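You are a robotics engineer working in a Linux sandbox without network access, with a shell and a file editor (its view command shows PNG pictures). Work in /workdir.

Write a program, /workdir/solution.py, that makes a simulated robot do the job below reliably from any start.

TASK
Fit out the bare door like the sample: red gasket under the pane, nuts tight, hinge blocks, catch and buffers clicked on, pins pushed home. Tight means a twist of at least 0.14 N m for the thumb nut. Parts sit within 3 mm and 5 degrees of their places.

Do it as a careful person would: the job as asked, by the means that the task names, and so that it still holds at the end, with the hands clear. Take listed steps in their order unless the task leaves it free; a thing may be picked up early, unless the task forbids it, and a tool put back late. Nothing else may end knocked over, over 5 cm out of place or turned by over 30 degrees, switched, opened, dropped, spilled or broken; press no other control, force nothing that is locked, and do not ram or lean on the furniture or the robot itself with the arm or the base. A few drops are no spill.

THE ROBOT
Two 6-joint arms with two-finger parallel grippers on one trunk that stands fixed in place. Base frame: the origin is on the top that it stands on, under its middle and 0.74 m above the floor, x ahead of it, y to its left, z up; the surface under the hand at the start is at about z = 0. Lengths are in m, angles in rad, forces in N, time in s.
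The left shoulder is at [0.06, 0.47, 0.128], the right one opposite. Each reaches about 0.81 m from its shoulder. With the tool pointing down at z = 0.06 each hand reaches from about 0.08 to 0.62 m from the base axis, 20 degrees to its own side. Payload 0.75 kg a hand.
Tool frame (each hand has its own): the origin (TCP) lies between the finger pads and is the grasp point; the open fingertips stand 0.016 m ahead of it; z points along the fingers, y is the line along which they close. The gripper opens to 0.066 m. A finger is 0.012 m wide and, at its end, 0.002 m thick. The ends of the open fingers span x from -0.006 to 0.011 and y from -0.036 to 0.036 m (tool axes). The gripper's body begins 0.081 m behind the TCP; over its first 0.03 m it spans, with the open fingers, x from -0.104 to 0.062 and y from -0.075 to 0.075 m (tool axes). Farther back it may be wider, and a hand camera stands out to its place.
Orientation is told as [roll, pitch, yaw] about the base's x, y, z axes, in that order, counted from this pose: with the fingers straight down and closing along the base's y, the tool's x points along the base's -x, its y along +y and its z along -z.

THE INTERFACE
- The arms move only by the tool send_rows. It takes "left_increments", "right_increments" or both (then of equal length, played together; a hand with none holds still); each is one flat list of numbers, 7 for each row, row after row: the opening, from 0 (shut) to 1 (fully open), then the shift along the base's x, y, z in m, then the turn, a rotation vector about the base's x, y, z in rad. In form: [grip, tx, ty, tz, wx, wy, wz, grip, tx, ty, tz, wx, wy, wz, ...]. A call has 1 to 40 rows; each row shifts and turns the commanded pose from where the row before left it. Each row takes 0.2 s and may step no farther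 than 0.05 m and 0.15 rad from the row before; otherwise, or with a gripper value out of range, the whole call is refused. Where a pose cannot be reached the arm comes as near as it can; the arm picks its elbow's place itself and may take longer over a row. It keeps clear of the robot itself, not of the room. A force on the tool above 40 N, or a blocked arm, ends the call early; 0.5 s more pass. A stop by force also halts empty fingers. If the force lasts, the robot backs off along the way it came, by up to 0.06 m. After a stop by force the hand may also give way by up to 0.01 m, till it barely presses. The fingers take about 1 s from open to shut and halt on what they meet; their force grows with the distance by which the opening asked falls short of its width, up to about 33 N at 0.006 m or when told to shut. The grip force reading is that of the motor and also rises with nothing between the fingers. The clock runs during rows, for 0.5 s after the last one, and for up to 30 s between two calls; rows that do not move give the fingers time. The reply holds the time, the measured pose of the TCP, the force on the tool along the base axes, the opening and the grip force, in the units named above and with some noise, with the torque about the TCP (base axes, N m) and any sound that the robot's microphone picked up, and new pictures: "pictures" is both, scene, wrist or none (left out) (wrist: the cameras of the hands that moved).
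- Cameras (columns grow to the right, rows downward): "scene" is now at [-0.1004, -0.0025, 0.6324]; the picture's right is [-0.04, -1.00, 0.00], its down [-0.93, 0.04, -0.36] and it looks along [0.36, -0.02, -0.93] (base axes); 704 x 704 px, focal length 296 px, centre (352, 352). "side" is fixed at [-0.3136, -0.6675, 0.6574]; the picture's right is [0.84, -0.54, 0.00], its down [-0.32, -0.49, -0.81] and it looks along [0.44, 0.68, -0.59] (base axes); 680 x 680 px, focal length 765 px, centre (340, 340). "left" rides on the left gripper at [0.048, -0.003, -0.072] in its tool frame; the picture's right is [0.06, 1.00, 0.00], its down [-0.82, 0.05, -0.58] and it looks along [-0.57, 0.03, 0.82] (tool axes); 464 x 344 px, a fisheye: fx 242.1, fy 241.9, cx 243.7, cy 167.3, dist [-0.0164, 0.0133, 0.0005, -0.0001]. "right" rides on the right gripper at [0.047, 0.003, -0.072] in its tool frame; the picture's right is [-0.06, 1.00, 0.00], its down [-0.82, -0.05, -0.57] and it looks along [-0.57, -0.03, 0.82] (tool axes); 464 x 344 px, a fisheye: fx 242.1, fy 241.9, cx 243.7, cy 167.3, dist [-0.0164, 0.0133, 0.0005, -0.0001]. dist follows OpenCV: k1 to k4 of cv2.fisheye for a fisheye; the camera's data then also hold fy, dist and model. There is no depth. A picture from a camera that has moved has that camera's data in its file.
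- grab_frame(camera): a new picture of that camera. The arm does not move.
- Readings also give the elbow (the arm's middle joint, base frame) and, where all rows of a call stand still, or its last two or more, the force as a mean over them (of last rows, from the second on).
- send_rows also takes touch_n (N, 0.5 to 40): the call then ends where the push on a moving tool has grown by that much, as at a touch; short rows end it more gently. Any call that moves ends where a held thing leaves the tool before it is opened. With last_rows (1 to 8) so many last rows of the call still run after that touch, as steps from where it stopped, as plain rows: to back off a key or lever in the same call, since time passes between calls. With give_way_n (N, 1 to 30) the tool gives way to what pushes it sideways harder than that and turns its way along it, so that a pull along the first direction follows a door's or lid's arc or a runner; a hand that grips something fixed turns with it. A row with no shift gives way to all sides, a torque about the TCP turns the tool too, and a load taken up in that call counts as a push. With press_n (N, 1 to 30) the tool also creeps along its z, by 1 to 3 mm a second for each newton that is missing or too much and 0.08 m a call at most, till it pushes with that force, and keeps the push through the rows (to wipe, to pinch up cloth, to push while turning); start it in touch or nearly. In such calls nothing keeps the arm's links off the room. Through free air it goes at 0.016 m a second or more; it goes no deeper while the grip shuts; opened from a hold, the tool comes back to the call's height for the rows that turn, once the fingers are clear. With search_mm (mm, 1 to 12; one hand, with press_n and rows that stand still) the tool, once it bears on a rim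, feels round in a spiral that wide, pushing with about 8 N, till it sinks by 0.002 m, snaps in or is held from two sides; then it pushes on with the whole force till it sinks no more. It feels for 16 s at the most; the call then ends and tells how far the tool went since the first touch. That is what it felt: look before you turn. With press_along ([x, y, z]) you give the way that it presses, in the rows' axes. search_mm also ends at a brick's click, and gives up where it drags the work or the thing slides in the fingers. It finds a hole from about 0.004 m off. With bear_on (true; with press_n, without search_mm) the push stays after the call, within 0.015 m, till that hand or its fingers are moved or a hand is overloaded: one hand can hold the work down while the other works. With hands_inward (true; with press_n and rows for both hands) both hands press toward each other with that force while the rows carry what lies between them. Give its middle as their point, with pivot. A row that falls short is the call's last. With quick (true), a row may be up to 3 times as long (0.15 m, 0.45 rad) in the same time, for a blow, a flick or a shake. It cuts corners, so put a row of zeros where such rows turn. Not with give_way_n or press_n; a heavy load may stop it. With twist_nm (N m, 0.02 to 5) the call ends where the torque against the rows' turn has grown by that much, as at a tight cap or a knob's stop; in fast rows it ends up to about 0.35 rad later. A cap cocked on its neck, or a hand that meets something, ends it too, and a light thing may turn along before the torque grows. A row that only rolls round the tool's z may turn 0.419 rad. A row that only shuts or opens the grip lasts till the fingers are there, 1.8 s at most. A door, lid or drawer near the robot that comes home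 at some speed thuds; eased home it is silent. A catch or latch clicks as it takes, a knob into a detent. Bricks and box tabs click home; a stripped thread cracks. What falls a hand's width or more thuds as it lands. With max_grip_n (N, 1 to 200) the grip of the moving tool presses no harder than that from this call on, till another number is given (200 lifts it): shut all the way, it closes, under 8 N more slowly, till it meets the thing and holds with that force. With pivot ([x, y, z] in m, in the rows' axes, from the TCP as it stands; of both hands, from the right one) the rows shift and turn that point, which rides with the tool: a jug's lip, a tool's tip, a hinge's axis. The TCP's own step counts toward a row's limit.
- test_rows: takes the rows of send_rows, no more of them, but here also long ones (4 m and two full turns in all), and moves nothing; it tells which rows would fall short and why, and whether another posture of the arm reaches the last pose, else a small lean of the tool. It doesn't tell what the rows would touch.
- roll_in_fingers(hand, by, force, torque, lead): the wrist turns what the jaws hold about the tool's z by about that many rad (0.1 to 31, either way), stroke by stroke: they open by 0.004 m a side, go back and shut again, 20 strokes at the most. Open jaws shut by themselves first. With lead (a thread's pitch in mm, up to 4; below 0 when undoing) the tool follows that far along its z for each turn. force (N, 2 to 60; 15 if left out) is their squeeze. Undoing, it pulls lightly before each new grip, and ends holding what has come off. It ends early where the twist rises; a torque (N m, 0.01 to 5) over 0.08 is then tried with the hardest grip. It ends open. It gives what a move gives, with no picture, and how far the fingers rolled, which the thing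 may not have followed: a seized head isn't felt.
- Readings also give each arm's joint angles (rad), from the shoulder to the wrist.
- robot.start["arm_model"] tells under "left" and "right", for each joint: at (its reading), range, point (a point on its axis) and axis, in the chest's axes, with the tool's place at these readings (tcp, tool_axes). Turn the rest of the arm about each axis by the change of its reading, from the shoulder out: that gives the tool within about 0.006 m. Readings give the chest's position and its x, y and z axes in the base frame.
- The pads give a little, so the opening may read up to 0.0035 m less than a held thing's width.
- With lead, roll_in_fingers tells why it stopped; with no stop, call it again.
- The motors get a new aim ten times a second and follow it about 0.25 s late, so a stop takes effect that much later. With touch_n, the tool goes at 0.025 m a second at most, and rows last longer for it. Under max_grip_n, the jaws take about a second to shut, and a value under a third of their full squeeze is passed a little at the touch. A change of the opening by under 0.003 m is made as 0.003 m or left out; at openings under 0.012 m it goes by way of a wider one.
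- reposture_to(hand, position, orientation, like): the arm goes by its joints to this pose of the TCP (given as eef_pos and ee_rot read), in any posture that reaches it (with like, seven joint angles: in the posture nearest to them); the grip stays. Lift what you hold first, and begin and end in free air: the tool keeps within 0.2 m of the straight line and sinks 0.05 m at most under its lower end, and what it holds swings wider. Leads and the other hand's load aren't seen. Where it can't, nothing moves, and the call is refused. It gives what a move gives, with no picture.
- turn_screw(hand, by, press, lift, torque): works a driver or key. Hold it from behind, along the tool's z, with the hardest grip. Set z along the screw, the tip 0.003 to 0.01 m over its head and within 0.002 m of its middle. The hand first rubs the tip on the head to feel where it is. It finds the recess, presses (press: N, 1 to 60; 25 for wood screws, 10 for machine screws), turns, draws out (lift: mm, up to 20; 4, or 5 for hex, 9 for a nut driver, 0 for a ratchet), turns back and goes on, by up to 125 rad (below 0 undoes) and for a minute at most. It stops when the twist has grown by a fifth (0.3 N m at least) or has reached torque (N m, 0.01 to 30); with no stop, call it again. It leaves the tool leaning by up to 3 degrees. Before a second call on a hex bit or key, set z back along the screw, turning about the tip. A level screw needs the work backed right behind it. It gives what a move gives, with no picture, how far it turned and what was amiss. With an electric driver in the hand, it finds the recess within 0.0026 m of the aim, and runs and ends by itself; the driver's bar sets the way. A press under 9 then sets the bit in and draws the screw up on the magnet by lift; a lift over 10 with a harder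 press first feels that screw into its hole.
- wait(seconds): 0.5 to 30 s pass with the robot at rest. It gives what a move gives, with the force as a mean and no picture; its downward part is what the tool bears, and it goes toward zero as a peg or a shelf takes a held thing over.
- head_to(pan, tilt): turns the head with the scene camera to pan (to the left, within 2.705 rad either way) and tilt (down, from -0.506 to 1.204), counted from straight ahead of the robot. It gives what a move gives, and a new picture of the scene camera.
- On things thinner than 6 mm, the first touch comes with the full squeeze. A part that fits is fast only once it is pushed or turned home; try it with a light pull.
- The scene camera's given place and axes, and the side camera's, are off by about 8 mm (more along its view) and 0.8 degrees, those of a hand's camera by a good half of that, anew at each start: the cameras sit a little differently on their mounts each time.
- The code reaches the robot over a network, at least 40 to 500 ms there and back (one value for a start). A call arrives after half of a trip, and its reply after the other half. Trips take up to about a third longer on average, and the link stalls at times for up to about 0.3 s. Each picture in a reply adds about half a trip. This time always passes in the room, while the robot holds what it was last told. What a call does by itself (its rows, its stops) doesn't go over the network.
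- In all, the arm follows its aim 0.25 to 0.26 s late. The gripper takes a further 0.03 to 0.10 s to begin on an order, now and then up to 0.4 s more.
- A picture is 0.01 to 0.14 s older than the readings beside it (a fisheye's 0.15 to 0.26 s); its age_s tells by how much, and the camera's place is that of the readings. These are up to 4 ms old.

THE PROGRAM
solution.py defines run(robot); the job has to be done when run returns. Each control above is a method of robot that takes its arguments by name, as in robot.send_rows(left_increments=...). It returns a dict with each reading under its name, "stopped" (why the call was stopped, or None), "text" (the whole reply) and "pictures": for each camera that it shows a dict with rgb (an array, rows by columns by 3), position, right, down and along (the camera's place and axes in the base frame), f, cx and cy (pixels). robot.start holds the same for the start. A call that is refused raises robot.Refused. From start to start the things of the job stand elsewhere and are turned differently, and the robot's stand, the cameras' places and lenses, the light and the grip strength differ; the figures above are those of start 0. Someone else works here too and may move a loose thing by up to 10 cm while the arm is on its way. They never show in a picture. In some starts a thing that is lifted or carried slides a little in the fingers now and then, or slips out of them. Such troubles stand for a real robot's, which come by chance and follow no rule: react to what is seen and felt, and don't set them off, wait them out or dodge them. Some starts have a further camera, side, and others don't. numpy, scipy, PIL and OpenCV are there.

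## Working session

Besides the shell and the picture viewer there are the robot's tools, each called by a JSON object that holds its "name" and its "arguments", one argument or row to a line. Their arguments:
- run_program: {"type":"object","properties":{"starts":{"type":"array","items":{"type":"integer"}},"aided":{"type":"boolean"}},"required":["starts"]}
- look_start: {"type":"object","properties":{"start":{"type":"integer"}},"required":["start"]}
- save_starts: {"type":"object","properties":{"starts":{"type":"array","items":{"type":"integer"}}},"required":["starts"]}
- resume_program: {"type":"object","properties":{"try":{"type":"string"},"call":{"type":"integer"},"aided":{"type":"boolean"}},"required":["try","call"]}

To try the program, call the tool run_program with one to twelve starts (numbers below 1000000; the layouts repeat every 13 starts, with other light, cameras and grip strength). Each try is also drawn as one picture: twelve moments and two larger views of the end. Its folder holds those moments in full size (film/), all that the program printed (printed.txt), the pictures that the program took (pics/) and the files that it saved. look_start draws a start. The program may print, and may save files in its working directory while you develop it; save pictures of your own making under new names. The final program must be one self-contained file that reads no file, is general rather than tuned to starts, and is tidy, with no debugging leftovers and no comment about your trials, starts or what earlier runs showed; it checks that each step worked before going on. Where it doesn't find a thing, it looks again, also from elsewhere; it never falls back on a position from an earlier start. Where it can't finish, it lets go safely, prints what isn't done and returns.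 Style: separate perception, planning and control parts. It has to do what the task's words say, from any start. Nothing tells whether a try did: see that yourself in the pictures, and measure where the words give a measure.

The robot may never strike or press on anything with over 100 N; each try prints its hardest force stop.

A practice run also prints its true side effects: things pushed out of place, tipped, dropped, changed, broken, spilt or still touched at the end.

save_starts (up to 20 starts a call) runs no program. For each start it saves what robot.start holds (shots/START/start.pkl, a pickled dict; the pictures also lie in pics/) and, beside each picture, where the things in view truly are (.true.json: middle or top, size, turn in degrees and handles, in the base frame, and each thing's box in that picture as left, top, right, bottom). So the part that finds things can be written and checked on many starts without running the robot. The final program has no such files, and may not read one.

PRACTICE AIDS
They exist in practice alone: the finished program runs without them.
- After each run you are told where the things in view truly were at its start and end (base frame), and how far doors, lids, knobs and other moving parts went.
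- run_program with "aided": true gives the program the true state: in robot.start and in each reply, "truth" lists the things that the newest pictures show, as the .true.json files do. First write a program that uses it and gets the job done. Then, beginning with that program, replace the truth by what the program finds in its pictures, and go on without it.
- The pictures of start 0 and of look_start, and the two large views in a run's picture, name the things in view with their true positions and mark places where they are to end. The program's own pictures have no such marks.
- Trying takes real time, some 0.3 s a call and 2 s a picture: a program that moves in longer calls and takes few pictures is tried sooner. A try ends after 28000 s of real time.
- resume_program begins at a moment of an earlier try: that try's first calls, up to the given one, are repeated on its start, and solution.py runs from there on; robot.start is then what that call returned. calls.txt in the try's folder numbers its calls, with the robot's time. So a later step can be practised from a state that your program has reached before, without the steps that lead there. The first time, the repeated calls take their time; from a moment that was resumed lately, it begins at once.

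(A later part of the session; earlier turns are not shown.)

```bash
cd /workdir; cat src/65_fitter.py
```

```text
# ======================================================================================================
# Control: handling the parts
# ======================================================================================================

class Lost(Trouble):
    """A part is not where it should be. If it has strayed, `part` tells about where to look for it."""

    def __init__(self, message, part=None):
        super().__init__(message)
        self.part = part


class Handler:
    """Picks parts up, watches them in the hand and sets them down."""

    # Offsets, along and across, at which a part is tried on its guides, one after the other.
    TRIALS = [(0, 0)] * 3 + [(radius * np.cos(angle), radius * np.sin(angle))
                             for radius, count in ((0.0011, 6), (0.002, 7))
                             for angle in 2 * np.pi * 0.43 * np.arange(count)]
    DEPTH = 0.0035      # a part that gets so far below the top of its guides has gone in

    def __init__(self, rig, lookout):
        self.rig, self.lookout, self.calibration = rig, lookout, rig.calibration
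        self.stand = lookout.bench.stand
        self.failed = []        # tool poses at which no part came into the hand
        self.origin = None      # the held part as it lay on level ground

    def close_in(self, arm, part):
        """Bring the open hand over a part, following it if it is moved. Gives the part and the grasp."""
        kind = part.kind
        for attempt in range(4):
            arm.opening, place = FULL_OPENING, part.pose[:3, 3]
            plan = plan_grasp(arm, self.stand, part, self.failed, height=0.11)
            view = arm.look(*plan[1]) if plan else None
            part = view and self.lookout.recognise(arm, view, part)
            if not part:
                view, part = self.lookout.look_for(arm, kind, place)
            if not part:
                raise Lost(f"the {kind.name} is not where it was seen")
            plan = plan_grasp(arm, self.stand, part, self.failed, view)
            if not plan:
                raise Trouble(f"the {kind.name} is out of the {arm.side} hand's reach")
            grasp, route = plan
            note('  grasp turn %.0f lean %.1f at %.0f %.0f crowd %.2f' % (np.degrees(grasp.turn), grasp.lean, grasp.along * 1e3, grasp.across * 1e3, crowding(view, self.calibration.door, part, grasp)), len(route))  #DEV
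            arm.opening, goal = grasp.opening, part.pose @ grasp.tool
            self.failed.append(goal)
            above = hover(goal, goal[2, 3] + max(kind.size[2] - kind.tips + 0.012, 0.025))
            found = self.lookout.locate(arm, arm.look(*route, above), part)
            if found or (attempt and part.astray):      # on the door, the hand's shadow may hide it
                return found or part, grasp
        raise Lost(f"the {kind.name} cannot be made out")

    def take(self, arm, part):
        self.rig.other(arm).park()
        self.rig.robot.tag = 'take ' + part.kind.name; note('TAKE', arm.side, part.kind.name, part.pose[:3, 3] * 1e3)  #DEV
        part, grasp = self.close_in(arm, part)
        kind, goal = part.kind, raised(part.pose @ grasp.tool, arm.overhang)
        arm.aim(goal, FINGERTIPS, (0.018 if part.astray else 0.005) * UP)
        if not (arm.descend(FINGERTIPS, goal) and self.pinch(arm, grasp)):
            raise Lost(f"the fingers do not get round the {kind.name}", part)
        note('  gripped w %.1f' % (arm.width * 1e3), 'miss', arm.miss(goal) * 1e3, 'F', arm.force)  #DEV
        planned = inverse(replace(grasp, skew=0).tool)
        arm.held = nudged(planned, gap(planned, inverse(arm.pose) @ part.pose) * [1, 0, 1, 0, 1, 0])
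        if kind.round:
            arm.held = arm.held @ flat(0, 0, 0, grasp.turn)
        if not self.origin or not (part.astray or (kind in SHEETS and not grasp.final)):
            self.origin = replace(part, pose=arm.pose @ arm.held)
        arm.grasp = grasp
        self.lookout.bench.forget(part)
        view = arm.look(*arm.rising(), step=0.02)
        self.check_hold(arm, view, doubt=10 if part.astray else 4)
        self.failed.pop()

    @staticmethod
    def pinch(arm, grasp):
        """Shut the fingers; again and a little higher if they catch something under a flat part as well."""
        for _ in range(3):
            arm.grip(0)
            note('  pinch w %.1f' % (arm.width * 1e3))  #DEV
            if grasp.kind not in SHEETS or arm.width < grasp.width + 0.001:
                return True
            arm.grip(grasp.opening)
            arm.steer(FINGERTIPS, raised(arm.pose, 0.002))
        return False

    def check_hold(self, arm, view, doubt=1):
        """See that the part is still in the hand, and how it lies there."""
        def fit(slide, tilt, reaches):
            along_pads = np.abs(arm.held[:3, :3].T)
            tilts = [tilt if kind is GASKET else 0.005, 0.005 if kind is NUT else tilt, 0.005 * doubt]
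            spread = np.r_[along_pads @ [slide, 0.0002 * doubt, slide], along_pads @ tilts]
            return fit_pose(view, kind, lying, spread, reaches)

        kind, lying = arm.grasp.kind, arm.pose @ arm.held
        still, slid = fit(0.00025 * doubt, 0.005 * doubt, (4, 3, 2)), fit(0.004, 0.15, (14, 7, 4, 2))
        note('  held', *('| %s %s' % (' '.join(fs(f).split(' ', 4)[:4]), f.values * 1e3 if f else '') for f in (still, slid)), 'w %.1f' % (arm.width * 1e3))  #DEV
        if arm.width < min(0.6 * arm.grasp.width, arm.grasp.width - 0.004):
            arm.grasp = None
            ground = "steel" if on_door(self.calibration.door, lying[:3, 3]) else "mat"
            below = flat(*lying[:2, 3], 0, yaw_of(lying)) @ kind.lying_on(ground)
            raise Lost(f"the {kind.name} has left the hand", Part(kind, below, ground))
        margin = 0.08
        if on_door(self.calibration.door, lying[:3, 3], 0.03):  # shadows there mislead, and it is as pale as the catch
            margin = np.inf if kind is CATCH else 0.3
        if slid and slid.share > 0.8 and (not still or still.surprise > 25 or slid.share > still.share + margin):
            note('  SLID')  #DEV
            arm.held = arm.held @ nudged(np.eye(4), slid.values)
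        elif still and still.share > 0.8:
            arm.held = arm.held @ nudged(np.eye(4), still.values)

    def goal(self, arm, pose):
        """The tool's pose that has the held part at a pose in the door's frame."""
        return self.calibration.door @ pose @ inverse(arm.held)

    def short_of(self, arm, pose):
        """The held part's place in the frame of its seat."""
        return (inverse(self.calibration.door @ pose) @ arm.pose @ arm.held)[:3, 3]

    def present(self, arm, seat, short):
        """Bring the part to a shift short of its seat, looking at the door and at the part. Gives the seat's pose."""
        self.rig.robot.tag = 'place ' + seat.kind.name; note('PLACE', arm.side, seat)  #DEV
        for _ in range(3):
            plan = plan_seating(arm, self.stand, self.calibration.door, seat, arm.held)
            if not plan:
                raise Trouble(f"the {arm.side} hand cannot get there")
            pose = seat.pose(plan[0])
            near = pose @ frame(short)
            if self.glance(arm, *plan[1][:-1], hover(self.goal(arm, near))) and self.glance(arm, self.goal(arm, near)):
                return pose
            self.lookout.find_door(arm)
        raise Trouble("the door cannot be made out")

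    def glance(self, arm, *goals):
        view = arm.look(*goals, step=0.03 if len(goals) > 1 else 0.015)
        seen = self.lookout.see_door(arm, view)
        self.check_hold(arm, view)
        return seen

    def enter(self, arm, seat, pose):
        """Lower the part onto its guides, trying beside the spot until it goes in."""
        depth, stops = min(0.45 * seat.entry, self.DEPTH), []
        self.rig.sounds.clear()
        for number, trial in enumerate(self.TRIALS):
            if number % 5 == 1:
                self.calibration.doubt(self.calibration.DOOR, 0.001, 0.01)
                self.glance(arm, self.goal(arm, raised(pose, seat.entry + 0.01)))
            if number == 2 and seat.kind not in (GASKET, PANE):
                self.feel_guides(arm, seat, pose, max(stops))
            foot, rim = arm.held[:3, 3], self.goal(arm, pose @ frame((*trial, seat.entry)))
            if number < 3 or number % 5 == 1:
                arm.aim(rim, foot, 0.003 * UP)
            else:
                arm.steer(foot, raised(rim, 0.003))
            entered = arm.sink(foot, raised(rim, -depth))
            note('  enter', np.array(trial) * 1e3, 'at', self.short_of(arm, pose) * 1e3, 'tilt', arm.miss(rim)[3:] * 1e3, 'F', arm.force)  #DEV
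            if entered or self.rig.heard("snap"):
                return
            stops.append(self.short_of(arm, pose)[2])
        raise Trouble("it does not go in")

    def feel_guides(self, arm, seat, pose, stop):
        """Learn how far from the camera the part truly hangs, by the height at which the top of its guides stops it.

        If it has only stuck lower than that so far, it is first set down well beside the spot."""
        foot = arm.held[:3, 3]
        arm.move(raised(arm.pose, 0.012), step=0.006)
        if stop < seat.entry - 0.0015:
            top = self.goal(arm, frame((0, -0.0045 * np.sign(seat.place[1] + 1e-6), seat.entry)) @ pose)
            arm.aim(top, foot, 0.008 * UP)
            stop = seat.entry if arm.sink(foot, raised(top, -0.005)) else max(stop, self.short_of(arm, pose)[2])
            arm.move(raised(arm.pose, 0.012), step=0.006)
        sight = foot - self.calibration.mount(arm.side)[:3, 3]
        note('  FELT error %.1f' % ((stop + 0.0005 - seat.entry) * 1e3))  #DEV
        arm.held = frame(sight / sight[2] * (stop + 0.0005 - seat.entry)) @ arm.held

    def lower(self, arm, pose):
        """Lower the part until it rests."""
        for _ in range(8):
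            height = self.short_of(arm, pose)[2]
            arm.move(self.goal(arm, raised(pose, max(height - 0.007, -0.002))), step=0.003)
            note('  lower', self.short_of(arm, pose) * 1e3, 'F', arm.force)  #DEV
            now = self.short_of(arm, pose)[2]
            if now < 0 or arm.force[2] > 18 or (height - now < 0.001 and (height < 0.004 or arm.force[2] > 8)):
                break
        if arm.force[2] > 18:
            arm.press(5)

    @staticmethod
    def release(arm, spare=0.008):
        opening, arm.grasp = arm.grasp.width + spare, None
        arm.grip(opening)

    def look_over(self, arm, seat):
        """Bring the empty hand to above a seat, and look down at the door."""
        here, door = arm.pose, self.calibration.door
        route = [raised(here, 0.02)] * int(here[2, 3] < 0.07) + [arm.lifted(0.09)]
        if length(apply(door, seat.place)[:2] - here[:2, 3]) > 0.06:
            plan = plan_seating(arm, self.stand, door, seat, inverse(Grasp(seat.kind).tool))
            if not plan:
                raise Trouble(f"the {arm.side} hand cannot get there")
            arm.move(*plan[1])
            route = [arm.lifted(0.09)]
        return self.lookout.look_at_door(arm, *route, step=0.012)

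    def pass_on(self, arm, taker):
        """Lay the part on the pane for the taker. Gives it as it lies there."""
        kind, plan = arm.grasp.kind, plan_passing(arm, taker, self.stand, self.calibration.door)
        if not plan:
            self.failed.append(self.origin.pose @ arm.grasp.tool)
            raise Trouble(f"the {arm.side} hand cannot lay it on the pane")
        self.lower(arm, self.present(arm, plan[0], (0, 0, 0.026)))
        lying = arm.pose @ arm.held
        self.release(arm, 0.01)
        arm.move(*arm.rising(), step=0.012)
        return Part(kind, flat(*lying[:2, 3], 0, yaw_of(lying)) @ kind.lying_on("green"), "green")

    def draw_door(self, arm, seat):
        """Draw the door away from the mast, with shut fingers against its far glazing bar."""
        self.rig.other(arm).park()
        door = self.calibration.door
        plan = plan_drawing(arm, self.stand, door, seat)
        if plan:
            goal, route = plan
            note('DRAW', arm.side, door[:2, 3] * 1e3, np.degrees(yaw_of(door)))  #DEV
            arm.opening = 0
            arm.move(*route, raised(goal, 0.02))
            arm.aim(goal, FINGERTIPS, 0.005 * UP)
            arm.steer(FINGERTIPS, goal)
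            drawn, eased = (frame(way * door[:3, 1]) @ goal for way in (0.03, 0.012))
            for _ in range(2):      # the soft arm gets only part of the way at first
                arm.move(drawn, step=0.005)
            note('  drawn', arm.miss(drawn) * 1e3, 'F', arm.force)  #DEV
            arm.move(eased, raised(eased, 0.02), step=0.008)
            arm.opening = FULL_OPENING
            self.lookout.find_door(arm)
            note('  door now', self.calibration.door[:2, 3] * 1e3, np.degrees(yaw_of(self.calibration.door)))  #DEV

    def put_back(self, arm):
        """Lay the part down where it was taken from. Gives it as it lies there."""
        goal = self.origin.pose @ inverse(arm.held)
        route = plan_route(arm, self.stand, goal, arm.opening)
        if route:
            arm.move(*route, hover(goal, goal[2, 3] + 0.015))
            arm.aim(goal, FINGERTIPS, 0.005 * UP)
        else:
            goal = raised(arm.pose, -(arm.pose @ arm.held)[2, 3])
            arm.move(raised(goal, 0.035), step=0.01)
        arm.sink(FINGERTIPS, raised(goal, 0.001))
        self.release(arm)
        arm.move(*arm.rising(), step=0.012)
        return self.origin


# ======================================================================================================
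# Control: fitting the parts
#
# Each way of fitting has two steps: put, which leaves the held part on its seat, and finish, which makes
# it fast and checks it, and may be repeated.
# ======================================================================================================

class Laying(Handler):
    """The gasket, the pane and the glazing bars."""

    def put(self, arm, seat):
        pose = self.present(arm, seat, (0, 0, max(seat.entry + 0.007, STUD_Z + 0.006 - seat.place[2])))
        self.calibration.window_open = False
        self.enter(arm, seat, pose)
        self.lower(arm, pose)
        along, _, height = self.short_of(arm, pose)
        if height > (0.008 if abs(along) < 0.0016 else 0.0012):     # it may have slid off onto a guide
            raise Trouble("it does not go down")
        self.release(arm)

    @staticmethod
    def beds(kind, twist):
        """Whether a part that is seen this far off its seat lies flat between its guides."""
        play = 0.0027 if kind is BAR else 0.0017
        higher_end = twist[2] + abs(twist[4]) * kind.size[0] / 2
        return higher_end < 0.0022 and np.all(np.abs(twist) < [play, play, 0.0045, 0.08, 0.07, 0.05])

    def finish(self, arm, seat):
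        view = self.look_over(arm, seat)
        for again in (False, True):
            if again:
                view = self.lookout.look_at_door(arm, self.lookout.over_door(arm, 0, 0.03, 0.1, -0.7))
< truncated lines 288-340 >
...ookout)
        self.stroke = None      # the least and the greatest roll of the wrist
        self.turned, self.drags, self.twists, self.stiff = 0.0, [0.07], [], False
        self.lift = 0.0         # how much higher the fingers are held since they have met the glazing bar

    def put(self, arm, seat):
        self.present(arm, seat, (0, 0, 0.02))
        self.stroke = first, last = plan_stroke(arm, self.stand)
        note('  stroke %.2f %.2f' % (first, last))  #DEV
        if last - first < 1.5:
            raise Trouble("there is no room to turn it")
        arm.roll_to(min(first + 2.6, last), still=1)
        arm.find_axis(first)
        pose = seat.pose(yaw_of(inverse(self.calibration.door) @ arm.pose @ arm.held))
        self.glance(arm, self.goal(arm, raised(pose, 0.02)))
        self.enter(arm, seat, pose)
        if self.short_of(arm, pose)[2] > 0.0058 and arm.force[2] < 5:
            arm.steer(arm.held[:3, 3], self.goal(arm, raised(pose, 0.004)))
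        arm.ease_off()
        self.spin(arm)
        if not self.stays(arm, pose):
            arm.roll_to(first)
            raise Trouble("it runs off its stud")
        arm.grasp, self.turned, self.twists = None, 0.0, []

    def spin(self, arm):
        """Roll to the end of the stroke, or until the nut gets stiff."""
        self.stiff = bool(arm.roll_to(self.stroke[1], 0.2, twist_nm=0.1)["stopped"])
        self.drags += [arm.torque[2]] * (not self.stiff)

    def stays(self, arm, pose):
        """Whether the held nut is still on its stud; it may have dragged the door along."""
        seen = False
        if length(self.short_of(arm, pose)[:2]) > 0.003:
            self.calibration.doubt(self.calibration.DOOR, 0.005, 0.03)
            seen = self.lookout.see_door(arm, arm.view(), (16, 8, 4, 3))
        note('  stays', self.short_of(arm, pose) * 1e3, seen, self.stiff)  #DEV
        return length(self.short_of(arm, pose)[:2]) < (0.0055 if seen else 0.009)

    @property
    def tight(self):
        best = max(self.twists, default=0)
        return best > self.AMPLE or len(self.twists) >= (3 if best > 1.2 * self.TIGHT else 5)

    def finish(self, arm, seat):
        """Run the nut down its stud, stroke by stroke, and tighten it."""
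        def say(text): note('  ', text, (inverse(self.calibration.door @ seat.pose()) @ arm.pose @ frame((0, 0, TIP)))[:3, 3] * 1e3 - [0, 0, arm.overhang * 1e3], 'lean', arm.pose[:2, 2] * 1e3, 'roll %.2f' % arm.roll, 'F', arm.force, 'Tz %.3f' % arm.torque[2], 'w %.1f' % (arm.width * 1e3))  #DEV
        say('rests')  #DEV
        if not self.grips(arm) and self.height(arm, seat) is None:
            raise Lost("it is not on its stud", Part(NUT, self.calibration.door @ seat.pose(), "steel"))
        first, last = self.stroke
        for _ in range(int(2 * np.pi * (self.TURNS + 2) / (last - first)) + 9):
            if self.tight:
                break
            if not self.grips(arm):
                self.grip_anew(arm, seat, first)
                say('regripped')  #DEV
            if not (self.stiff or self.grips_bar(arm) or arm.roll > last - 0.5):
                self.spin(arm)
                say('stopped' if self.stiff else 'turned')  #DEV
            twist = self.tighten(arm) if self.stiff and arm.roll < last - 0.5 else None
            self.turned += arm.roll - first
            self.judge(arm, twist)
            self.let_go(arm, seat)
        else:
            raise Trouble("it does not get tight")
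        height = self.height(arm, seat)
        note('  SEATED turns %.2f' % (self.turned / 2 / np.pi), 'twists', np.array(self.twists) * 1e3)  #DEV
        if self.turned < 2 * np.pi * (self.TURNS - 0.7) and (height is None or height > 0.0025):
            self.twists = []
            raise Trouble("it jams before it is down")
        if max(self.twists) < self.TIGHT:
            print(f"The {seat} slips in the fingers at {max(self.twists):.2f} N m.")

    @staticmethod
    def grips(arm):
        return arm.opening == 0 and arm.width > 0.6 * NUT.size[0]

    @staticmethod
    def grips_bar(arm):
        """Whether the fingers stand wider than they do round the nut alone, which dents their pads."""
        return arm.width > NUT.size[0] - 0.0003

    def height(self, arm, seat):
        """Look from above how high the nut stands over the glazing bar. None if it is not on its stud."""
        arm.opening = self.OPENING
        view = self.look_over(arm, seat)
        for again in (False, True):
            if again:
                view = self.lookout.look_at_door(arm, hover(arm.pose @ flat(0.015, 0), 0.11))
            pose = raised(self.calibration.door @ seat.pose(), 0.002)
            fit = fit_pose(view, NUT, pose, [3e-4, 3e-4, 0.004, 0.005, 0.005, 0], (8, 4, 2))
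            note('  nut height', fs(fit), fit.values * 1e3 + [0, 0, 2, 0, 0, 0] if fit else '')  #DEV
            if fit and fit.share > 0.5:
                return 0.002 + fit.values[2]
        return None

    def tips_over_bar(self, arm, seat, height, point):
        """The upright pose that has a point of the tool on the stud's axis, at a height over the glazing bar."""
        place = apply(self.calibration.door, seat.place) + UP * (height + self.lift + arm.overhang)
        return hand_pose(*place, yaw_of(arm.pose @ FINGERS_DOWN)) @ frame(-point)

    def let_go(self, arm, seat):
        """Open the fingers and lift them well off the glazing bar; first off the nut if they have slipped from it."""
        arm.ease_off()
        if not self.grips(arm):
            arm.move(raised(arm.pose, 0.02), step=0.008)
        arm.grip(self.OPENING)
        rise = arm.miss(self.tips_over_bar(arm, seat, 0.011, TIP * UP))[2]
        if rise > 0.003:
            arm.steer(TIP * UP, raised(arm.pose, rise))

    def grip_anew(self, arm, seat, roll):
        """Roll back, and shut the fingers round the nut again, wherever the door has crept.

        To spin it, it is taken on the wrist's axis; to tighten it, deep in the middle of the pads."""
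        self.calibration.doubt(self.calibration.DOOR, 0.001, 0.01)
        if not self.lookout.see_door(arm, arm.view(arm.roll_to(roll, still=2, pictures="wrist"))):
            self.look_over(arm, seat)
        point, height = (FINGERTIPS, 0.005) if self.stiff else (TIP * UP, 0.0065)
        goal = self.tips_over_bar(arm, seat, height, point)
        miss = arm.miss(goal, point)
        lean = miss[3:5] - arm.fine_turns(miss[:3], miss[5], point)[1]
        if length(lean) > 0.03 or length(miss[:2]) > 0.006 or miss[2] < -0.02:
            arm.move(raised(arm.pose, max(0.018 + miss[2], 0)), step=0.008)
            arm.aim(goal, point, 0.018 * UP)
            arm.steer(point, raised(goal, 0.016))
        for _ in range(4):
            miss = arm.miss(goal, point)
            note('    centre', miss * 1e3)  #DEV
            if length(miss[:2]) < 0.0009 and abs(miss[2]) < 0.0025:
                break
            arm.steer(point, raised(goal, -miss[2] * (abs(miss[2]) < 0.0025)))
        arm.grip(0)
        if not self.grips(arm):
            raise Trouble("the fingers miss it")

    def tighten(self, arm):
        """Turn on in small steps, until the twist is ample or the fingers have slipped over one of the nut's edges."""
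        felt, twist = [], 0.0
        while len(felt) < 17 and twist < self.AMPLE and arm.roll < 2.95 and self.grips(arm):
            arm.roll_to(arm.roll + 0.04, still=1)
            felt.append(arm.torque[2] - np.median(self.drags))
            twist = max(twist, np.sum(felt[-3:]) / 3)
        note('   felt', np.round(np.array(felt) * 1e2).astype(int), 'twist %.3f' % twist, 'drag %.3f' % np.median(self.drags), 'w %.1f' % (arm.width * 1e3))  #DEV
        return twist

    def judge(self, arm, twist):
        """Count a twist as the nut's, unless the fingers have met the glazing bar; so they have if it comes early."""
        hard, early = twist is not None and twist > 0.09, self.turned < 2 * np.pi * (self.TURNS - 0.15)
        if self.grips_bar(arm) or (hard and early and self.lift < self.MOST_LIFT):
            self.stiff, self.lift = bool(self.twists), min(self.lift + 0.003, self.MOST_LIFT)
            note('  LIFT %.0f' % (self.lift * 1e3))  #DEV
        elif hard:
            self.twists.append(twist)
        elif twist is not None and self.grips(arm) and not self.twists:
            self.stiff = False


class Pinning(Handler):
    """The hinge pins. The other hand holds the loose door down while a pin is pushed."""

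    def __init__(self, rig, lookout):
        super().__init__(rig, lookout)
        self.shortfall = 0.0    # how far the pin has still to go
        self.trials = cycle(self.TRIALS[2:])

    @staticmethod
    def bears(arm):
        return arm.pose[2, 3] < 0.07 and arm.force[2] > 10

    def hold_door(self, arm, seat):
        """Press the door down by its other hinge block, unless the hand does so already."""
        for force in (18, 15, 12):
            if self.bears(arm):
                break
            door = self.calibration.door
            plan = plan_hold(arm, self.stand, door, seat)
            if not plan:
                break
            arm.opening = 0
            self.lookout.see_door(arm, arm.look(*plan[1], raised(plan[0], 0.02)))
            goal = raised(self.calibration.door @ inverse(door) @ plan[0], arm.overhang)
            arm.move(raised(goal, 0.005), step=0.008)
            arm.press(force, rows=12, bear_on=True)
            note('  helper miss', arm.miss(goal) * 1e3, 'F', arm.force, 'joints', arm.joints)  #DEV
        if not self.bears(arm):
            raise Trouble("no hand can hold the door down")

    def free_door(self, arm):
        """Lift the hand off the door. If the door comes along, the fingers have snagged and are stood upright first."""
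        if self.bears(arm):
            arm.press(1)
            resting = arm.pose
            arm.move(raised(resting @ frame((0, 0, -0.02)), 0.01), step=0.012, still=2)
            note('  lifted F', arm.force)  #DEV
            if arm.force[2] < -6:
                arm.move(resting, step=0.012)
                self.rig.other(arm).park()
                upright = hand_pose(*apply(resting, FINGERTIPS), yaw_of(resting @ FINGERS_DOWN)) @ frame(-FINGERTIPS)
                arm.move(raised(upright, 0.006), raised(upright, 0.025), step=0.012)
        arm.park()

    def shove(self, arm, along, forces, distance):
        """Push along a line with one force after the other, until the hand has gone the distance or is barred."""
        start, back, steered = arm.pose, arm.STILL, arm.STILL
        for number, force in enumerate(forces):
            arm.press(force, along, 10, back)
            steered, miss = steered + back, arm.miss(start, FINGERTIPS)
            gone = -miss[:3] @ along
            back = np.r_[miss[:3] + gone * along, 0, 0, miss[5]]
            note('  shove', force, 'gone %.1f' % (1e3 * gone), miss[:3] * -1e3, 'F', arm.force, 'helper', self.rig.other(arm).force, 'turn', miss[3:] * -1e3)  #DEV
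            if gone > distance or (number and gone < 0.0015):
                break
        arm.press(1, along, aside=-steered)

    def put(self, arm, seat):
        """Find the hole with the pin's tip, and push the pin in as far as the fingers let it."""
        pose = self.present(arm, seat, (-seat.entry - 0.006, 0, 0))
        for trial in ((0, 0), next(self.trials), next(self.trials)):
            self.hold_door(self.rig.other(arm), seat)
            self.glance(arm, arm.pose)
            tip, along = apply(arm.held, (PIN_TIP, 0, PIN.size[2] / 2)), (self.calibration.door @ pose)[:3, 0]
            rim = self.goal(arm, pose @ frame((-seat.entry, *trial)))
            arm.aim(rim, tip, -0.004 * along)
            for depth in (-0.002, -0.001, 0.004):
                arm.steer(tip, frame(depth * along) @ rim)
                note('  pin at', depth * 1e3, -arm.miss(rim, tip) @ np.kron(np.eye(2), (self.calibration.door @ pose)[:3, :3]) * 1e3, 'F', arm.force)  #DEV
            self.shove(arm, along, (7, 9, 11, 13, 14, 15), 0.017 + arm.miss(rim, tip)[:3] @ along)
            self.calibration.doubt(self.calibration.DOOR, 0.003, 0.02)
            seen = self.glance(arm, arm.pose)
            self.shortfall = -self.short_of(arm, pose)[0]
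            note('  pin short', self.short_of(arm, pose) * 1e3, seen)  #DEV
            if self.shortfall < seat.entry - (0.009 if seen else 0.016):
                self.release(arm)
                return
            arm.move(self.goal(arm, pose @ flat(-seat.entry - 0.007, 0)), step=0.004)
        self.free_door(self.rig.other(arm))     # the pin may have turned in the fingers, so it is taken anew
        raise Lost("it does not go in", self.pass_on(arm, arm))

    def finish(self, arm, seat):
        """Push the pin home, harder each time, until it is seen to be there."""
        for forces in ((9, 13), (12, 15), (15, 18)):
            self.push(arm, seat, forces)
            self.shortfall = self.measure(arm, seat)
            if self.shortfall < 0.002:
                return
        raise Trouble("it does not go home")

    def push(self, arm, seat, forces):
        """Push the pin from behind its head with shut fingers. The hand stays low, under the other one."""
        def behind():
            pose = self.calibration.door @ seat.pose() @ flat(-0.036 - self.shortfall, 0, arm.overhang)
            return pose @ Grasp(PIN).tool

        helper, along = self.rig.other(arm), (self.calibration.door @ seat.pose())[:3, 0]
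        arm.move(raised(arm.pose, 0.018), step=0.009)
        arm.opening = 0
        arm.move(*[hover(behind())] * (not self.bears(helper)), raised(behind(), 0.018), step=0.02)
        self.hold_door(helper, seat)
        arm.aim(behind(), FINGERTIPS, 0.005 * UP)
        arm.steer(FINGERTIPS, behind())
        note('  behind', arm.miss(behind()) * 1e3, 'F', arm.force)  #DEV
        self.shove(arm, along, forces, self.shortfall + 0.01)
        back = frame(-0.005 * along) @ arm.pose
        arm.move(back, raised(back, 0.02), step=0.008)
        self.free_door(helper)

    def measure(self, arm, seat):
        """How far the pin has still to go."""
        self.look_over(arm, seat)
        arm.opening = FULL_OPENING
        for again in (False, True):
            if again:
                self.lookout.find_door(arm)
            plan = plan_pin_view(arm, self.stand, self.calibration.door, seat)
            if not plan:
                raise Trouble("it cannot be looked at")
            view = self.lookout.look_at_door(arm, *plan[1], plan[0])
            shortfall = pin_shortfall(view, self.calibration.door @ seat.pose())
            note('  SEATED shortfall %.1f' % (shortfall * 1e3 if shortfall is not None else np.nan))  #DEV
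            if shortfall is not None:
                return shortfall
        raise Lost("it is not in its block", Part(PIN, self.calibration.door @ seat.pose(), "steel"))
```

```bash
cd /workdir; cat src/70_job.py; cat /tmp/t2.py; cat /tmp/sp.py
```

```text
# ======================================================================================================
# The job
# ======================================================================================================

class Job:
    """Goes through the seats in their order, and tries again where a step fails."""

    TRIES = 14
    SKILLS = {GASKET: Laying, PANE: Laying, BAR: Laying, NUT: Screwing,
              BLOCK: Clicking, CATCH: Clicking, BUFFER: Clicking, PIN: Pinning}

    def __init__(self, rig):
        self.rig, self.calibration = rig, rig.calibration
        self.lookout = Lookout(rig)
        self.handler = None
        self.wanted = None  # the loose part that is to be taken next, about where it lies
        self.misses = []    # the poses at which parts were looked for in vain

    def nearest_arm(self, place):
        return min(self.rig.arms, key=lambda arm: length(place[:2] - arm.chain.shoulder[:2]))

    def holder(self):
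        return next((arm for arm in self.rig.arms if arm.grasp), None)

    def effort(self, arm, part):
        return min(awkwardness(arm, self.handler.stand, part.pose @ grasp.tool) for grasp in grasps_of(part.kind))

    def taker(self, part, seat):
        """The arm that is to take a part: the nearer one, unless only the other one gets at it."""
        arm = self.nearest_arm(part.pose[:3, 3])
        if part.kind in (GASKET, PANE) and self.handler.origin:     # it may have to go back there
            arm = self.nearest_arm(self.handler.origin.pose[:3, 3])
        elif part.ground == "green":
            arm = self.fitter(seat)
        other = self.rig.other(arm)
        return other if np.isinf(self.effort(arm, part)) and np.isfinite(self.effort(other, part)) else arm

    def fitter(self, seat):
        """The arm that suits a seat best: the nearer one or, for a pin, the one toward which it is pushed."""
        return self.nearest_arm(apply(self.calibration.door @ seat.pose(), (0.4 * (seat.kind is PIN), 0, 0)))

    def choose(self, seat):
        """The loose part for a seat that is easiest to get at."""
        def missed(part):
            return sum(length((part.pose - pose)[:2, 3]) < 0.03 for pose in self.misses)

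        for again in (False, True):
            if again:
                self.lookout.survey()
            parts = [part for part in self.lookout.bench.parts if part.kind is seat.kind and missed(part) < 2]
            if parts:
                return min(parts, key=lambda part: self.effort(self.taker(part, seat), part) + 5 * missed(part))
        return self.lookout.search(seat.kind)

    def fetch(self, seat):
        """Get a part into a hand that can bring it to the seat. Gives that arm."""
        arm = self.holder()
        if not arm:
            self.wanted = self.wanted or self.choose(seat)
            arm = self.taker(self.wanted, seat)
        for _ in range(4):
            if not arm.grasp:
                self.handler.take(arm, self.wanted)
            self.wanted, fitter = None, self.fitter(seat)
            if (arm.grasp.final and (arm is fitter or seat.kind is not PIN)
                    and plan_seating(arm, self.handler.stand, self.calibration.door, seat, arm.held)):
                return arm
            if seat.kind in (GASKET, PANE):
                self.wanted = self.handler.put_back(arm)
                arm = self.taker(self.wanted, seat)
            else:
                self.wanted, arm = self.handler.pass_on(arm, fitter), fitter
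        raise Trouble("no hand can bring it there")

    def regroup(self):
        """After a failed step: free and lift the hands, and see what they still hold."""
        for arm in sorted(self.rig.arms, key=lambda arm: -arm.pose[2, 2]):   # a leaning hand may be in the other's way
            if not arm.grasp and arm.opening == 0 and arm.width > 0.003:
                arm.grip(arm.width + 0.01)
            if not arm.grasp and arm.pose[2, 3] < CARRY_Z:
                arm.move(arm.lifted(0.11), step=0.015)
        arm = self.holder()
        if arm:
            self.wanted = None
            self.handler.check_hold(arm, arm.look(arm.lifted(0.1), step=0.015))
        for arm in self.rig.arms:
            arm.leave_mast()

    def make_room(self, seat, room):
        """See that a seat on the near side of the door has not crept up to the mast."""
        door = self.calibration.door
        if seat.kind in (CATCH, BUFFER) and length(apply(door, seat.place)[:2]) < room and not self.holder():
            self.handler.draw_door(self.nearest_arm(door[:3, 3]), seat)

    def fit(self, seat):
        self.handler, arm = self.SKILLS[seat.kind](self.rig, self.lookout), None
        self.wanted, self.misses = None, []
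        for attempt in range(self.TRIES):
            try:
                if attempt:
                    self.regroup()
                self.make_room(seat, 0.09 + 0.004 * min(attempt, 4))
                if not arm:
                    if self.holder() and attempt % 3 == 2:
                        self.wanted = self.handler.put_back(self.holder())
                    holder = self.fetch(seat)
                    self.handler.put(holder, seat)
                    arm = holder
                self.handler.finish(arm, seat)
                self.rig.done.append(seat)
                return
            except FAULTS as trouble:
                note('TROUBLE', trouble, '' if isinstance(trouble, Trouble) else traceback.format_exc())  #DEV
                print(f"The {seat}: {trouble}.")
                if isinstance(trouble, Lost):
                    self.misses += [self.wanted.pose] if self.wanted and not trouble.part else []
                    arm, self.wanted = None, trouble.part
                    if not trouble.part:
                        self.lookout.bench.parts = []
        raise Trouble(f"the {seat} could not be fitted")

    def work(self):
        try:
            for seat in SEATS:
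                if seat not in self.rig.done:  #DEV
                    self.fit(seat)  #DEV
                continue  #DEV
                self.fit(seat)
        finally:
            if self.holder():
                self.handler.put_back(self.holder())


def run(robot):
    rig = Rig(robot)
    robot.rig = rig  #DEV
    for step in (lambda: Job(rig).work(), *(arm.park for arm in rig.arms)):
        try:
            step()
        except FAULTS as trouble:
            print(f"Stopped: {trouble}.")
    missing = [str(seat) for seat in SEATS if seat not in rig.done]
    print("Not done: " + "; ".join(missing) if missing else "The door is fitted out.")
import sys; sys.path.insert(0,'/tmp')
from sp import *
ims=[]
L=load('036_start159')
e=L[1001]; C=calib_at(L,1000); j=joints_of(C.chains['right'],L[1000]['r'],'right'); held=L[1000]['pre']['held']['right'][1]
ly=C.tool('right',j)@held; P=flat(*ly[:2,3],0,yaw_of(ly))@PIN.lying_on('green')
for i,h in ((1007,'left'),(1009,'left'),(1112,'right'),(1125,'left')):
    L,C,j,v=view_at('036_159',i,h)
    im=v.rgb[...,::-1].astype(np.uint8).copy(); k=5
    c=v.project(apply(P,[(0.02,0,0)]))[0].astype(int); r=45
    def crop(x): return cv2.resize(np.pad(x,((r,r),(r,r),(0,0)))[c[1]:c[1]+2*r,c[0]:c[0]+2*r].astype(np.uint8),None,fx=k,fy=k,interpolation=cv2.INTER_CUBIC)
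    a=crop(im); b=crop(np.dstack([v.paint('chrome')]*3)*255)
    pts=part_edges(PIN,apply(inverse(P),v.pose[:3,3]))[0]
    if i<1100:
      for p in (v.project(apply(P,pts))-c+r+0.5)*k: cv2.circle(a,tuple(p.astype(int)),1,(0,0,255),-1)
    ims.append(np.vstack([a,b]))
    for o in footprints(v,PIN,P[:2,3],np.array([0.05,0.05]),0.0005,0.012):
        p,s=rectangle(o); print(i,p[:2,3]*1e3,s*1e3)
cv2.imwrite('/workdir/view/a.png',np.hstack(ims))
import sys; sys.path.insert(0,'/workdir/tools')
from lg import *
def view_at(run,i,h):
    L=load(run.replace('_','_start')); st=start_of(L); e=L[i]; C=calib_at(L,i,st); j=joints_of(C.chains[h],e['r'],h)
    v=View(pic(e,h)); v.pose=C.camera(h,j); v.clear=finger_cover(v,C.mount(h),e['r'][h+'_grip_width'])
    return L,C,j,v
if __name__=='__main__':
  for run,i,h,near in (('032_122',123,'right',(0.15,-0.015)),('032_122',125,'right',(0.15,-0.015)),('032_127',64,'right',(0.2,0)),('032_132',73,'right',(0.18,-0.06)),('032_132',75,'right',(0.18,-0.06))):
    try: L,C,j,v=view_at(run,i,h)
    except Exception as ex: print(run,i,repr(ex)); continue
    for p in spot_parts(v,NUT,np.array(near),(0.12,0.12),("mat","steel","green")):
        print(run,i,p.ground,p.pose[:3,3]*1e3)
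    print([ (t['name'],t.get('middle')) for t in L[i]['r'].get('truth',[]) if 'nut' in t['name']] if isinstance(L[i]['r'].get('truth'),list) else L[i]['r'].get('truth'))
```

```bash
cd /workdir; cat src/35_parts.py; cat src/30_calib.py
```

```text
# ======================================================================================================
# Perception: the loose parts and the bench
# ======================================================================================================

def footprints(view, kind, centre, half, cell, height, ground="mat"):
    """Outlines on the bench, in m, of the spots above which a thing of this paint and height may stand."""
    grid = bench_grid(centre, half, cell)
    image = view.paint(kind.paint_on(ground)) * view.clear
    levels = {PIN: (0.5,), NUT: (0.9,)}.get(kind, (0.1, 0.5, 0.9))
    cover = 1.0
    for level in levels:
        pixels = view.project(grid + UP * (height + level * kind.size[2]))
        cover = np.minimum(cover, view.sample(image, pixels) * view.shows(pixels, 0))
    mask = (cover > 0.4).astype(np.uint8)
    bridge = max(1, int((0.006 if kind in (GASKET, PANE) else 0.002) / cell / 2)) * 2 + 1
    mask = cv2.morphologyEx(mask, cv2.MORPH_CLOSE, np.ones((bridge, bridge), np.uint8))
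    contours, nesting = cv2.findContours(mask, cv2.RETR_CCOMP, cv2.CHAIN_APPROX_NONE)
    return [grid[contour[:, 0, 1], contour[:, 0, 0], :2] for number, contour in enumerate(contours)
            if len(contour) > 8 and nesting[0, number, 3] < 0]


def rectangle(outline):
    """The pose of the least rectangle round an outline, and its length and width."""
    middle, sides, angle = cv2.minAreaRect((1e3 * outline).astype(np.float32))
    yaw = np.radians(angle) + np.pi / 2 * (sides[1] > sides[0])
    return flat(*np.array(middle) / 1e3, 0, yaw), np.sort(sides)[::-1] / 1e3


def drawn_out(view, pose, sides):
    """A glazing bar's rectangle; drawn out to its whole length if it ends where the view is blocked."""
    for sign in (1, -1):
        beyond = view.project(apply(pose, [(sign * (sides[0] / 2 + 0.008), 0, BAR.size[2] / 2)]))
        if 0.025 < sides[0] < 0.098 and not np.any(view.shows(beyond) * view.sample(view.clear, beyond)):
            return pose @ flat(sign * (BAR.size[0] - sides[0]) / 2, 0), np.array([BAR.size[0], sides[1]])
    return pose, sides


def head_first(middle, outline):
    """The frame of a pin, from the pose of its middle and its outline."""
    local = apply(inverse(middle), np.c_[outline, np.zeros(len(outline))])
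    ends = [np.ptp(local[sign * local[:, 0] > 0.008, 1]) for sign in (-1, 1)]
    return middle @ flat(0, 0, 0, 0 if ends[0] > ends[1] else np.pi) @ flat((PIN_HEAD - PIN.size[0]) / 2, 0)


def ground_round(view, kind, pose, grounds):
    """The paint that surrounds a part in the picture, or None if it is none of the grounds."""
    hull = view.outline(kind, pose)
    ring = np.vstack([np.linspace(a, b, 2 + int(length(b - a)))[1:] for a, b in zip(hull, np.roll(hull, -1, 0))])
    ring = ring + 5 * unit(ring - hull.mean(0))
    clear = view.sample(view.clear, ring) * view.shows(ring, 0)
    shares = [np.sum(view.sample(view.paint(ground), ring) * clear) / (clear.sum() + 1) for ground in grounds]
    return grounds[np.argmax(shares)] if max(shares) > 0.35 and sum(shares) > 0.55 else None


def spot_parts(view, kind, centre, half, grounds=("mat",)):
    """The parts of a kind that a picture shows within a rectangle, roughly placed, the best match first."""
    grounds = [ground for ground in grounds + ("wood",) * bool(kind.rest) if ground != kind.paint]
    blur = length(view.pose[:3, 3] - np.r_[centre, 0]) / view.focal[0]
    cell, found = float(np.clip(blur / 2, 0.0005, 0.001)), []
    size, glare = np.array(kind.size[:2]), 1.6 * blur * (kind.paint in ("white", "chrome"))
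    for ground in grounds:
        lie = kind.lying_on(ground)
        for outline in footprints(view, kind, centre, np.array(half) + kind.size[0] / 2, cell, lie[2, 3], ground):
            pose, sides = drawn_out(view, *rectangle(outline)) if kind is BAR else rectangle(outline)
            misfit = length((sides + cell - glare - size) / (0.0012 + blur + 0.04 * size))
            if misfit < 2.2:
                pose = (head_first(pose, outline) if kind is PIN else pose) @ lie
                if ground_round(view, kind, pose, grounds) == ground:
                    found.append((misfit, Part(kind, pose, ground)))
    return [part for _, part in sorted(found, key=lambda entry: entry[0])]


def spot_leaning(view, kind, centre, half, door):
    """Patches within a rectangle that may be flat parts of a kind, lying on other things."""
    height = 0.012
    patches = map(rectangle, footprints(view, kind, centre, np.array(half) + kind.size[0] / 2, 0.001, height))
    return [Part(kind, raised(pose, height), "steel" if on_door(door, pose[:3, 3]) else "mat", propped=True)
            for pose, sides in patches if np.all(np.abs(sides / kind.size[:2] - 1) < (0.3, 0.5))]


def fit_pose(view, kind, pose, spread, reaches=(5, 3, 2)):
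    """How a part truly lies, as a twist along its own axes from the pose where it is thought to be."""
    def camera_of(twist):
        return inverse(pose @ nudged(np.eye(4), twist)) @ view.pose

    edges = part_edges(kind, camera_of(np.zeros(6))[:3, 3])
    spread = np.r_[spread[:5], 1e-4 if kind.round else spread[5]]
    beyond = "colour" if kind is CATCH else None    # its dark magnet strips are no edges
    return fit_edges(view, edges, camera_of, np.zeros(6), np.diag(spread ** 2), kind.paint_on("steel"), beyond,
                     reaches, 0.12 * len(edges[0]))


def with_true_tilt(view, part):
    """A flat part at the height and tilt that a picture shows. None if a propped one is not to be seen."""
    level, free = (fit_pose(view, part.kind, part.pose, [0.006, 0.006, rise, tilt, tilt, 0.1], (14, 7, 4, 2))
                   for rise, tilt in ((0.001, 0.008), (0.012, 0.15)))
    note('  tilt', fs(level), '|', fs(free), free.values * 1e3 if free else '')  #DEV
    if free and free.share > 0.8 and (part.propped or not level or level.surprise > 25
                                      or free.share > level.share + (0 if part.astray else 0.1)):
        pose = part.pose @ nudged(np.eye(4), free.values)
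        if -0.005 < pose[2, 3] < 0.04 and pose[2, 2] > 0.75:
            return replace(part, pose=pose, propped=True)
    return None if part.propped else part


def pin_shortfall(view, home):
    """How far a pin stands short of its home pose, by where the streaks on its chrome end.

    None if the pin or its block is not there."""
    axis, radius, step = home @ frame((0, 0, PIN.size[2] / 2)), PIN.size[2] / 2, 0.0005
    block = view.project(apply(axis, np.linspace((0.009, 0, 0), (0.02, 0, 0), 12)))
    if view.sample(view.paint(BLOCK.paint), block).mean() < 0.7:
        return None
    facing = unit(apply(inverse(axis), view.pose[:3, 3]) * [0, 1, 1])
    across = np.arange(-10, 11)[:, None] * step
    arc = across * np.cross(facing, (1, 0, 0)) + np.sqrt(radius ** 2 - across ** 2) * facing
    backs = np.arange(-0.006, 0.046, step)
    grey = view.sample(view.rgb.mean(-1), view.project(apply(axis, arc - backs[:, None, None] * [1, 0, 0])))
    streaks = np.abs(np.diff(grey, 2, axis=1)).sum(1)
    ends = np.arange(16, len(backs) - 8)
    before, after = (np.array([streaks[first:first + 8].mean() for first in firsts]) for firsts in (ends - 8, ends))
    best = np.argmax((before - after) / (after + 0.3 * streaks.max()))
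    return backs[ends[best]] - PIN_HEAD / 2 if before[best] > max(100, 2.5 * after[best]) else None


def on_door(door, points, margin=0.0):
    return np.all(np.abs(apply(inverse(door), points)[..., :2]) < DOOR_HALF + margin, axis=-1)


class Bench:
    """What the head's camera shows: the loose parts and the stand of the sample."""

    CENTRE, HALF = (0.19, 0.0), (0.29, 0.48)

    def __init__(self, picture, door, feet):
        view = View(picture)
        self.camera, self.feet = self.true_camera(view, door), feet
        self.parts = []
        self.update(picture, door)
        view.pose = self.camera
        self.stand = self.find_stand(view, door)

    @staticmethod
    def true_camera(view, door):
        """The camera's pose, corrected by the door's rim."""
        seen = search_door(view, door[:2, 3], (0.04, 0.04), yaw_of(door) + np.radians(np.arange(-4, 5)))[0]
        rough = frame((door - seen)[:3, 3]) @ view.pose
        fit = fit_edges(view, door_edges(window=False), lambda twist: inverse(door) @ nudged(rough, twist), np.zeros(6),
                        np.diag([0.008, 0.008, 0.02, 0.015, 0.015, 0.03]) ** 2, "steel", "mat", (5, 3, 2), 100)
        return nudged(rough, fit.values) if fit else rough

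    def patches(self, view, paint, height):
        """The points on the bench, patch by patch, above which a paint shows at some height."""
        grid = bench_grid(self.CENTRE, self.HALF, 0.002)
        mask = (view.sample(view.paint(paint), view.project(grid + UP * height)) > 0.5).astype(np.uint8)
        count, labels = cv2.connectedComponents(cv2.morphologyEx(mask, cv2.MORPH_OPEN, np.ones((3, 3), np.uint8)))
        return [grid[labels == label] for label in range(1, count)]

    def find_stand(self, view, door):
        """The front edge (x) and the two sides (y) of the white stand behind the door."""
        points = np.vstack([patch for patch in self.patches(view, "white", RIM_Z) if len(patch) > 1500])
        behind = (points[:, 0] > door[0, 3] + 0.05) & (np.abs(points[:, 1] - door[1, 3]) < 0.3)
        points = points[behind & ~on_door(door, points, 0.008)]
        if len(points) < 500:
            return door[0, 3] + 0.13, door[1, 3] - 0.2, door[1, 3] + 0.2
        front = np.percentile(points[:, 0], 1)
        return front, *np.percentile(points[points[:, 0] < front + 0.04, 1], (1, 99))

    def update(self, picture, door):
        """List the parts beside the door. Pins are too thin to be made out from here, but their cradle is not."""
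        view = View(picture)
        view.pose = self.camera
        for foot in self.feet:
            view = view.without_foot(foot)
        parts = [part for kind in KINDS if kind is not PIN for part in spot_parts(view, kind, self.CENTRE, self.HALF)]
        for patch in self.patches(view, "wood", 0.004):
            if all(0.065 < side < 0.125 for side in rectangle(patch[:, :2])[1]):
                parts += [Part(PIN, frame(patch.mean(0)) @ PIN.lying_on("wood"), "wood") for _ in range(2)]
        self.parts = [part for part in parts if not on_door(door, part.pose[:3, 3])]

    def forget(self, part):
        """Strike the listed part that is likeliest to be this one."""
        near = [other for other in self.parts
                if other.kind is part.kind and length((other.pose - part.pose)[:2, 3]) < 0.12]
        if near and part.ground in ("mat", "wood"):
            self.parts.remove(min(near, key=lambda other: length((other.pose - part.pose)[:2, 3])))


# ======================================================================================================
# Perception: where the hands, their cameras and the door truly are
# ======================================================================================================

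class Calibration:
    """A Kalman filter over each arm's joint errors, its camera's mount, the door's pose and that of a part."""

    OFFSETS, SAG, MOUNT, DRIFT = slice(0, 6), 6, slice(7, 13), slice(13, 19)
    ARM_SPREAD = np.r_[0.02, 0.015, 0.015, 0.04, 0.04, 0.04, 0.01, [0.005] * 3, [0.007] * 3,
                       [0.0006] * 3, [0.003] * 3]
    DOOR, PART = np.arange(38, 41), np.arange(41, 44)

    def __init__(self, start):
        self.chains = {side: Chain(start, side) for side in SIDES}
        self.slots = {side: np.arange(19) + 19 * i for i, side in enumerate(SIDES)}
        self.mounts = {side: inverse(read_pose(start, side)) @ View(start["pictures"][side]).pose for side in SIDES}
        self.state = np.zeros(44)
        self.covariance = np.diag(np.r_[self.ARM_SPREAD, self.ARM_SPREAD, np.ones(6)] ** 2)
        self.window_open = True

    @property
    def door(self):
        return self.place(self.DOOR)

    def place(self, thing):
        x, y, yaw = self.state[thing]
        return flat(x, y, 0, yaw)

    def assume(self, thing, pose, spread, turn):
        """Begin anew with the door or a part at about this pose."""
        self.state[thing] = pose[0, 3], pose[1, 3], yaw_of(pose)
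        self.covariance[thing] = self.covariance[:, thing] = 0
        self.doubt(thing, spread, turn)

    def doubt(self, thing, spread, turn):
        self.covariance[thing, thing] += np.array([spread, spread, turn]) ** 2

    def travelled(self, side, joint_change):
        """The small posture-bound part of the error is forgotten as the arm moves on."""
        keep = np.exp(-length(joint_change * [1, 1, 1, 1, 1, 0.3]) / 0.6 - 0.01)
        drift = self.slots[side][self.DRIFT]
        self.state[drift] *= keep
        self.covariance[drift] *= keep
        self.covariance[:, drift] *= keep
        self.covariance[drift, drift] += (1 - keep ** 2) * self.ARM_SPREAD[self.DRIFT] ** 2

    def joint_errors(self, own, joints):
        stretch = np.sin(joints[1] + 0.2) + np.sin(joints[1] + joints[2]) - 1.5
        return own[self.OFFSETS] + own[self.SAG] * stretch * np.eye(6)[1]

    def tool(self, side, joints, own=None):
        own = self.state[self.slots[side]] if own is None else own
        return nudged(self.chains[side].pose(joints + self.joint_errors(own, joints)), own[self.DRIFT])

    def mount(self, side, own=None):
        own = self.state[self.slots[side]] if own is None else own
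        return nudged(self.mounts[side], own[self.MOUNT])

    def camera(self, side, joints):
        return self.tool(side, joints) @ self.mount(side)

    def joints_for(self, side, goal, near):
        """The joint readings at which the tool truly stands at the goal."""
        own = self.state[self.slots[side]]
        true = self.chains[side].solve(nudged(goal, -own[self.DRIFT]), near + self.joint_errors(own, near))
        return true - self.joint_errors(own, true - self.joint_errors(own, near))

    def adopt(self, slots, values, covariance):
        """Take over sharper values for some slots of the state, and let the rest follow."""
        spread = self.covariance[np.ix_(slots, slots)]
        gain = self.covariance[:, slots] @ np.linalg.inv(spread)
        self.state = self.state + gain @ (values - self.state[slots])
        self.covariance = self.covariance - gain @ (spread - covariance) @ gain.T
        self.covariance = (self.covariance + self.covariance.T) / 2

    def learn(self, view, slots, edges, camera_of, *looks, plausible=lambda fit: True):
        """Fit some slots of the state to a picture. None if it does not show what is expected."""
        fit = fit_edges(view, edges, camera_of, self.state[slots], self.covariance[np.ix_(slots, slots)], *looks)
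        self.last = fit  #DEV
        if fit is None or fit.surprise > 50 or not plausible(fit):
            return None
        self.adopt(slots, fit.values, fit.covariance)
        return fit

    def learn_fingers(self, view, side, width):
        return self.learn(view, self.slots[side][self.MOUNT], finger_edges(width),
                          lambda twist: nudged(self.mounts[side], twist), "black", None, (30, 20, 10, 5, 3), 60)

    def seen_from(self, side, joints, thing, lie=np.eye(4)):
        """The slots on which the camera's pose in a thing's frame depends, and that pose as their function."""
        def camera_of(values):
            camera = self.tool(side, joints, values[:19]) @ self.mount(side, values[:19])
            return inverse(flat(*values[19:21], 0, values[21]) @ lie) @ camera

        return np.r_[self.slots[side], thing], camera_of

    def learn_roughly(self, side, joints, seen):
        """Take in that the door seems to stand at about this pose to a hand's camera."""
        slots, camera_of = self.seen_from(side, joints, self.DOOR)
        camera, spread = self.camera(side, joints), self.covariance[np.ix_(slots, slots)]
        error, rates = slopes(lambda at: gap(seen, camera @ inverse(camera_of(at)))[[0, 1, 5]], self.state[slots])
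        gain = spread @ rates.T @ np.linalg.inv(rates @ spread @ rates.T + np.diag([0.004, 0.004, 0.03]) ** 2)
        self.adopt(slots, self.state[slots] - gain @ error, spread - gain @ rates @ spread)

    def learn_door(self, view, side, joints, reaches=(8, 4, 3)):
        def whole(fit):
            shown, support = (counts[:4].reshape(2, 2).sum(1) for counts in (fit.shown, fit.support))
            return not np.any((shown >= 25) & (support < 0.15 * shown))

        slots, camera_of = self.seen_from(side, joints, self.DOOR)
        return self.learn(view, slots, door_edges(self.window_open), camera_of, "steel", "mat", reaches, 30,
                          plausible=whole)

    def learn_part(self, view, side, joints, part, lie):
        slots, camera_of = self.seen_from(side, joints, self.PART, lie)
        edges, paint = part_edges(part.kind, camera_of(self.state[slots])[:3, 3]), part.kind.paint_on(part.ground)
        return self.learn(view, slots, edges, camera_of, paint, None, (6, 3, 2), 0.25 * len(edges[0]))


def read_pose(reply, side):
    turn = Rotation.from_euler("xyz", reply[side + "_ee_rot"]).as_matrix()
    return frame(reply[side + "_eef_pos"], turn) @ FINGERS_DOWN
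```

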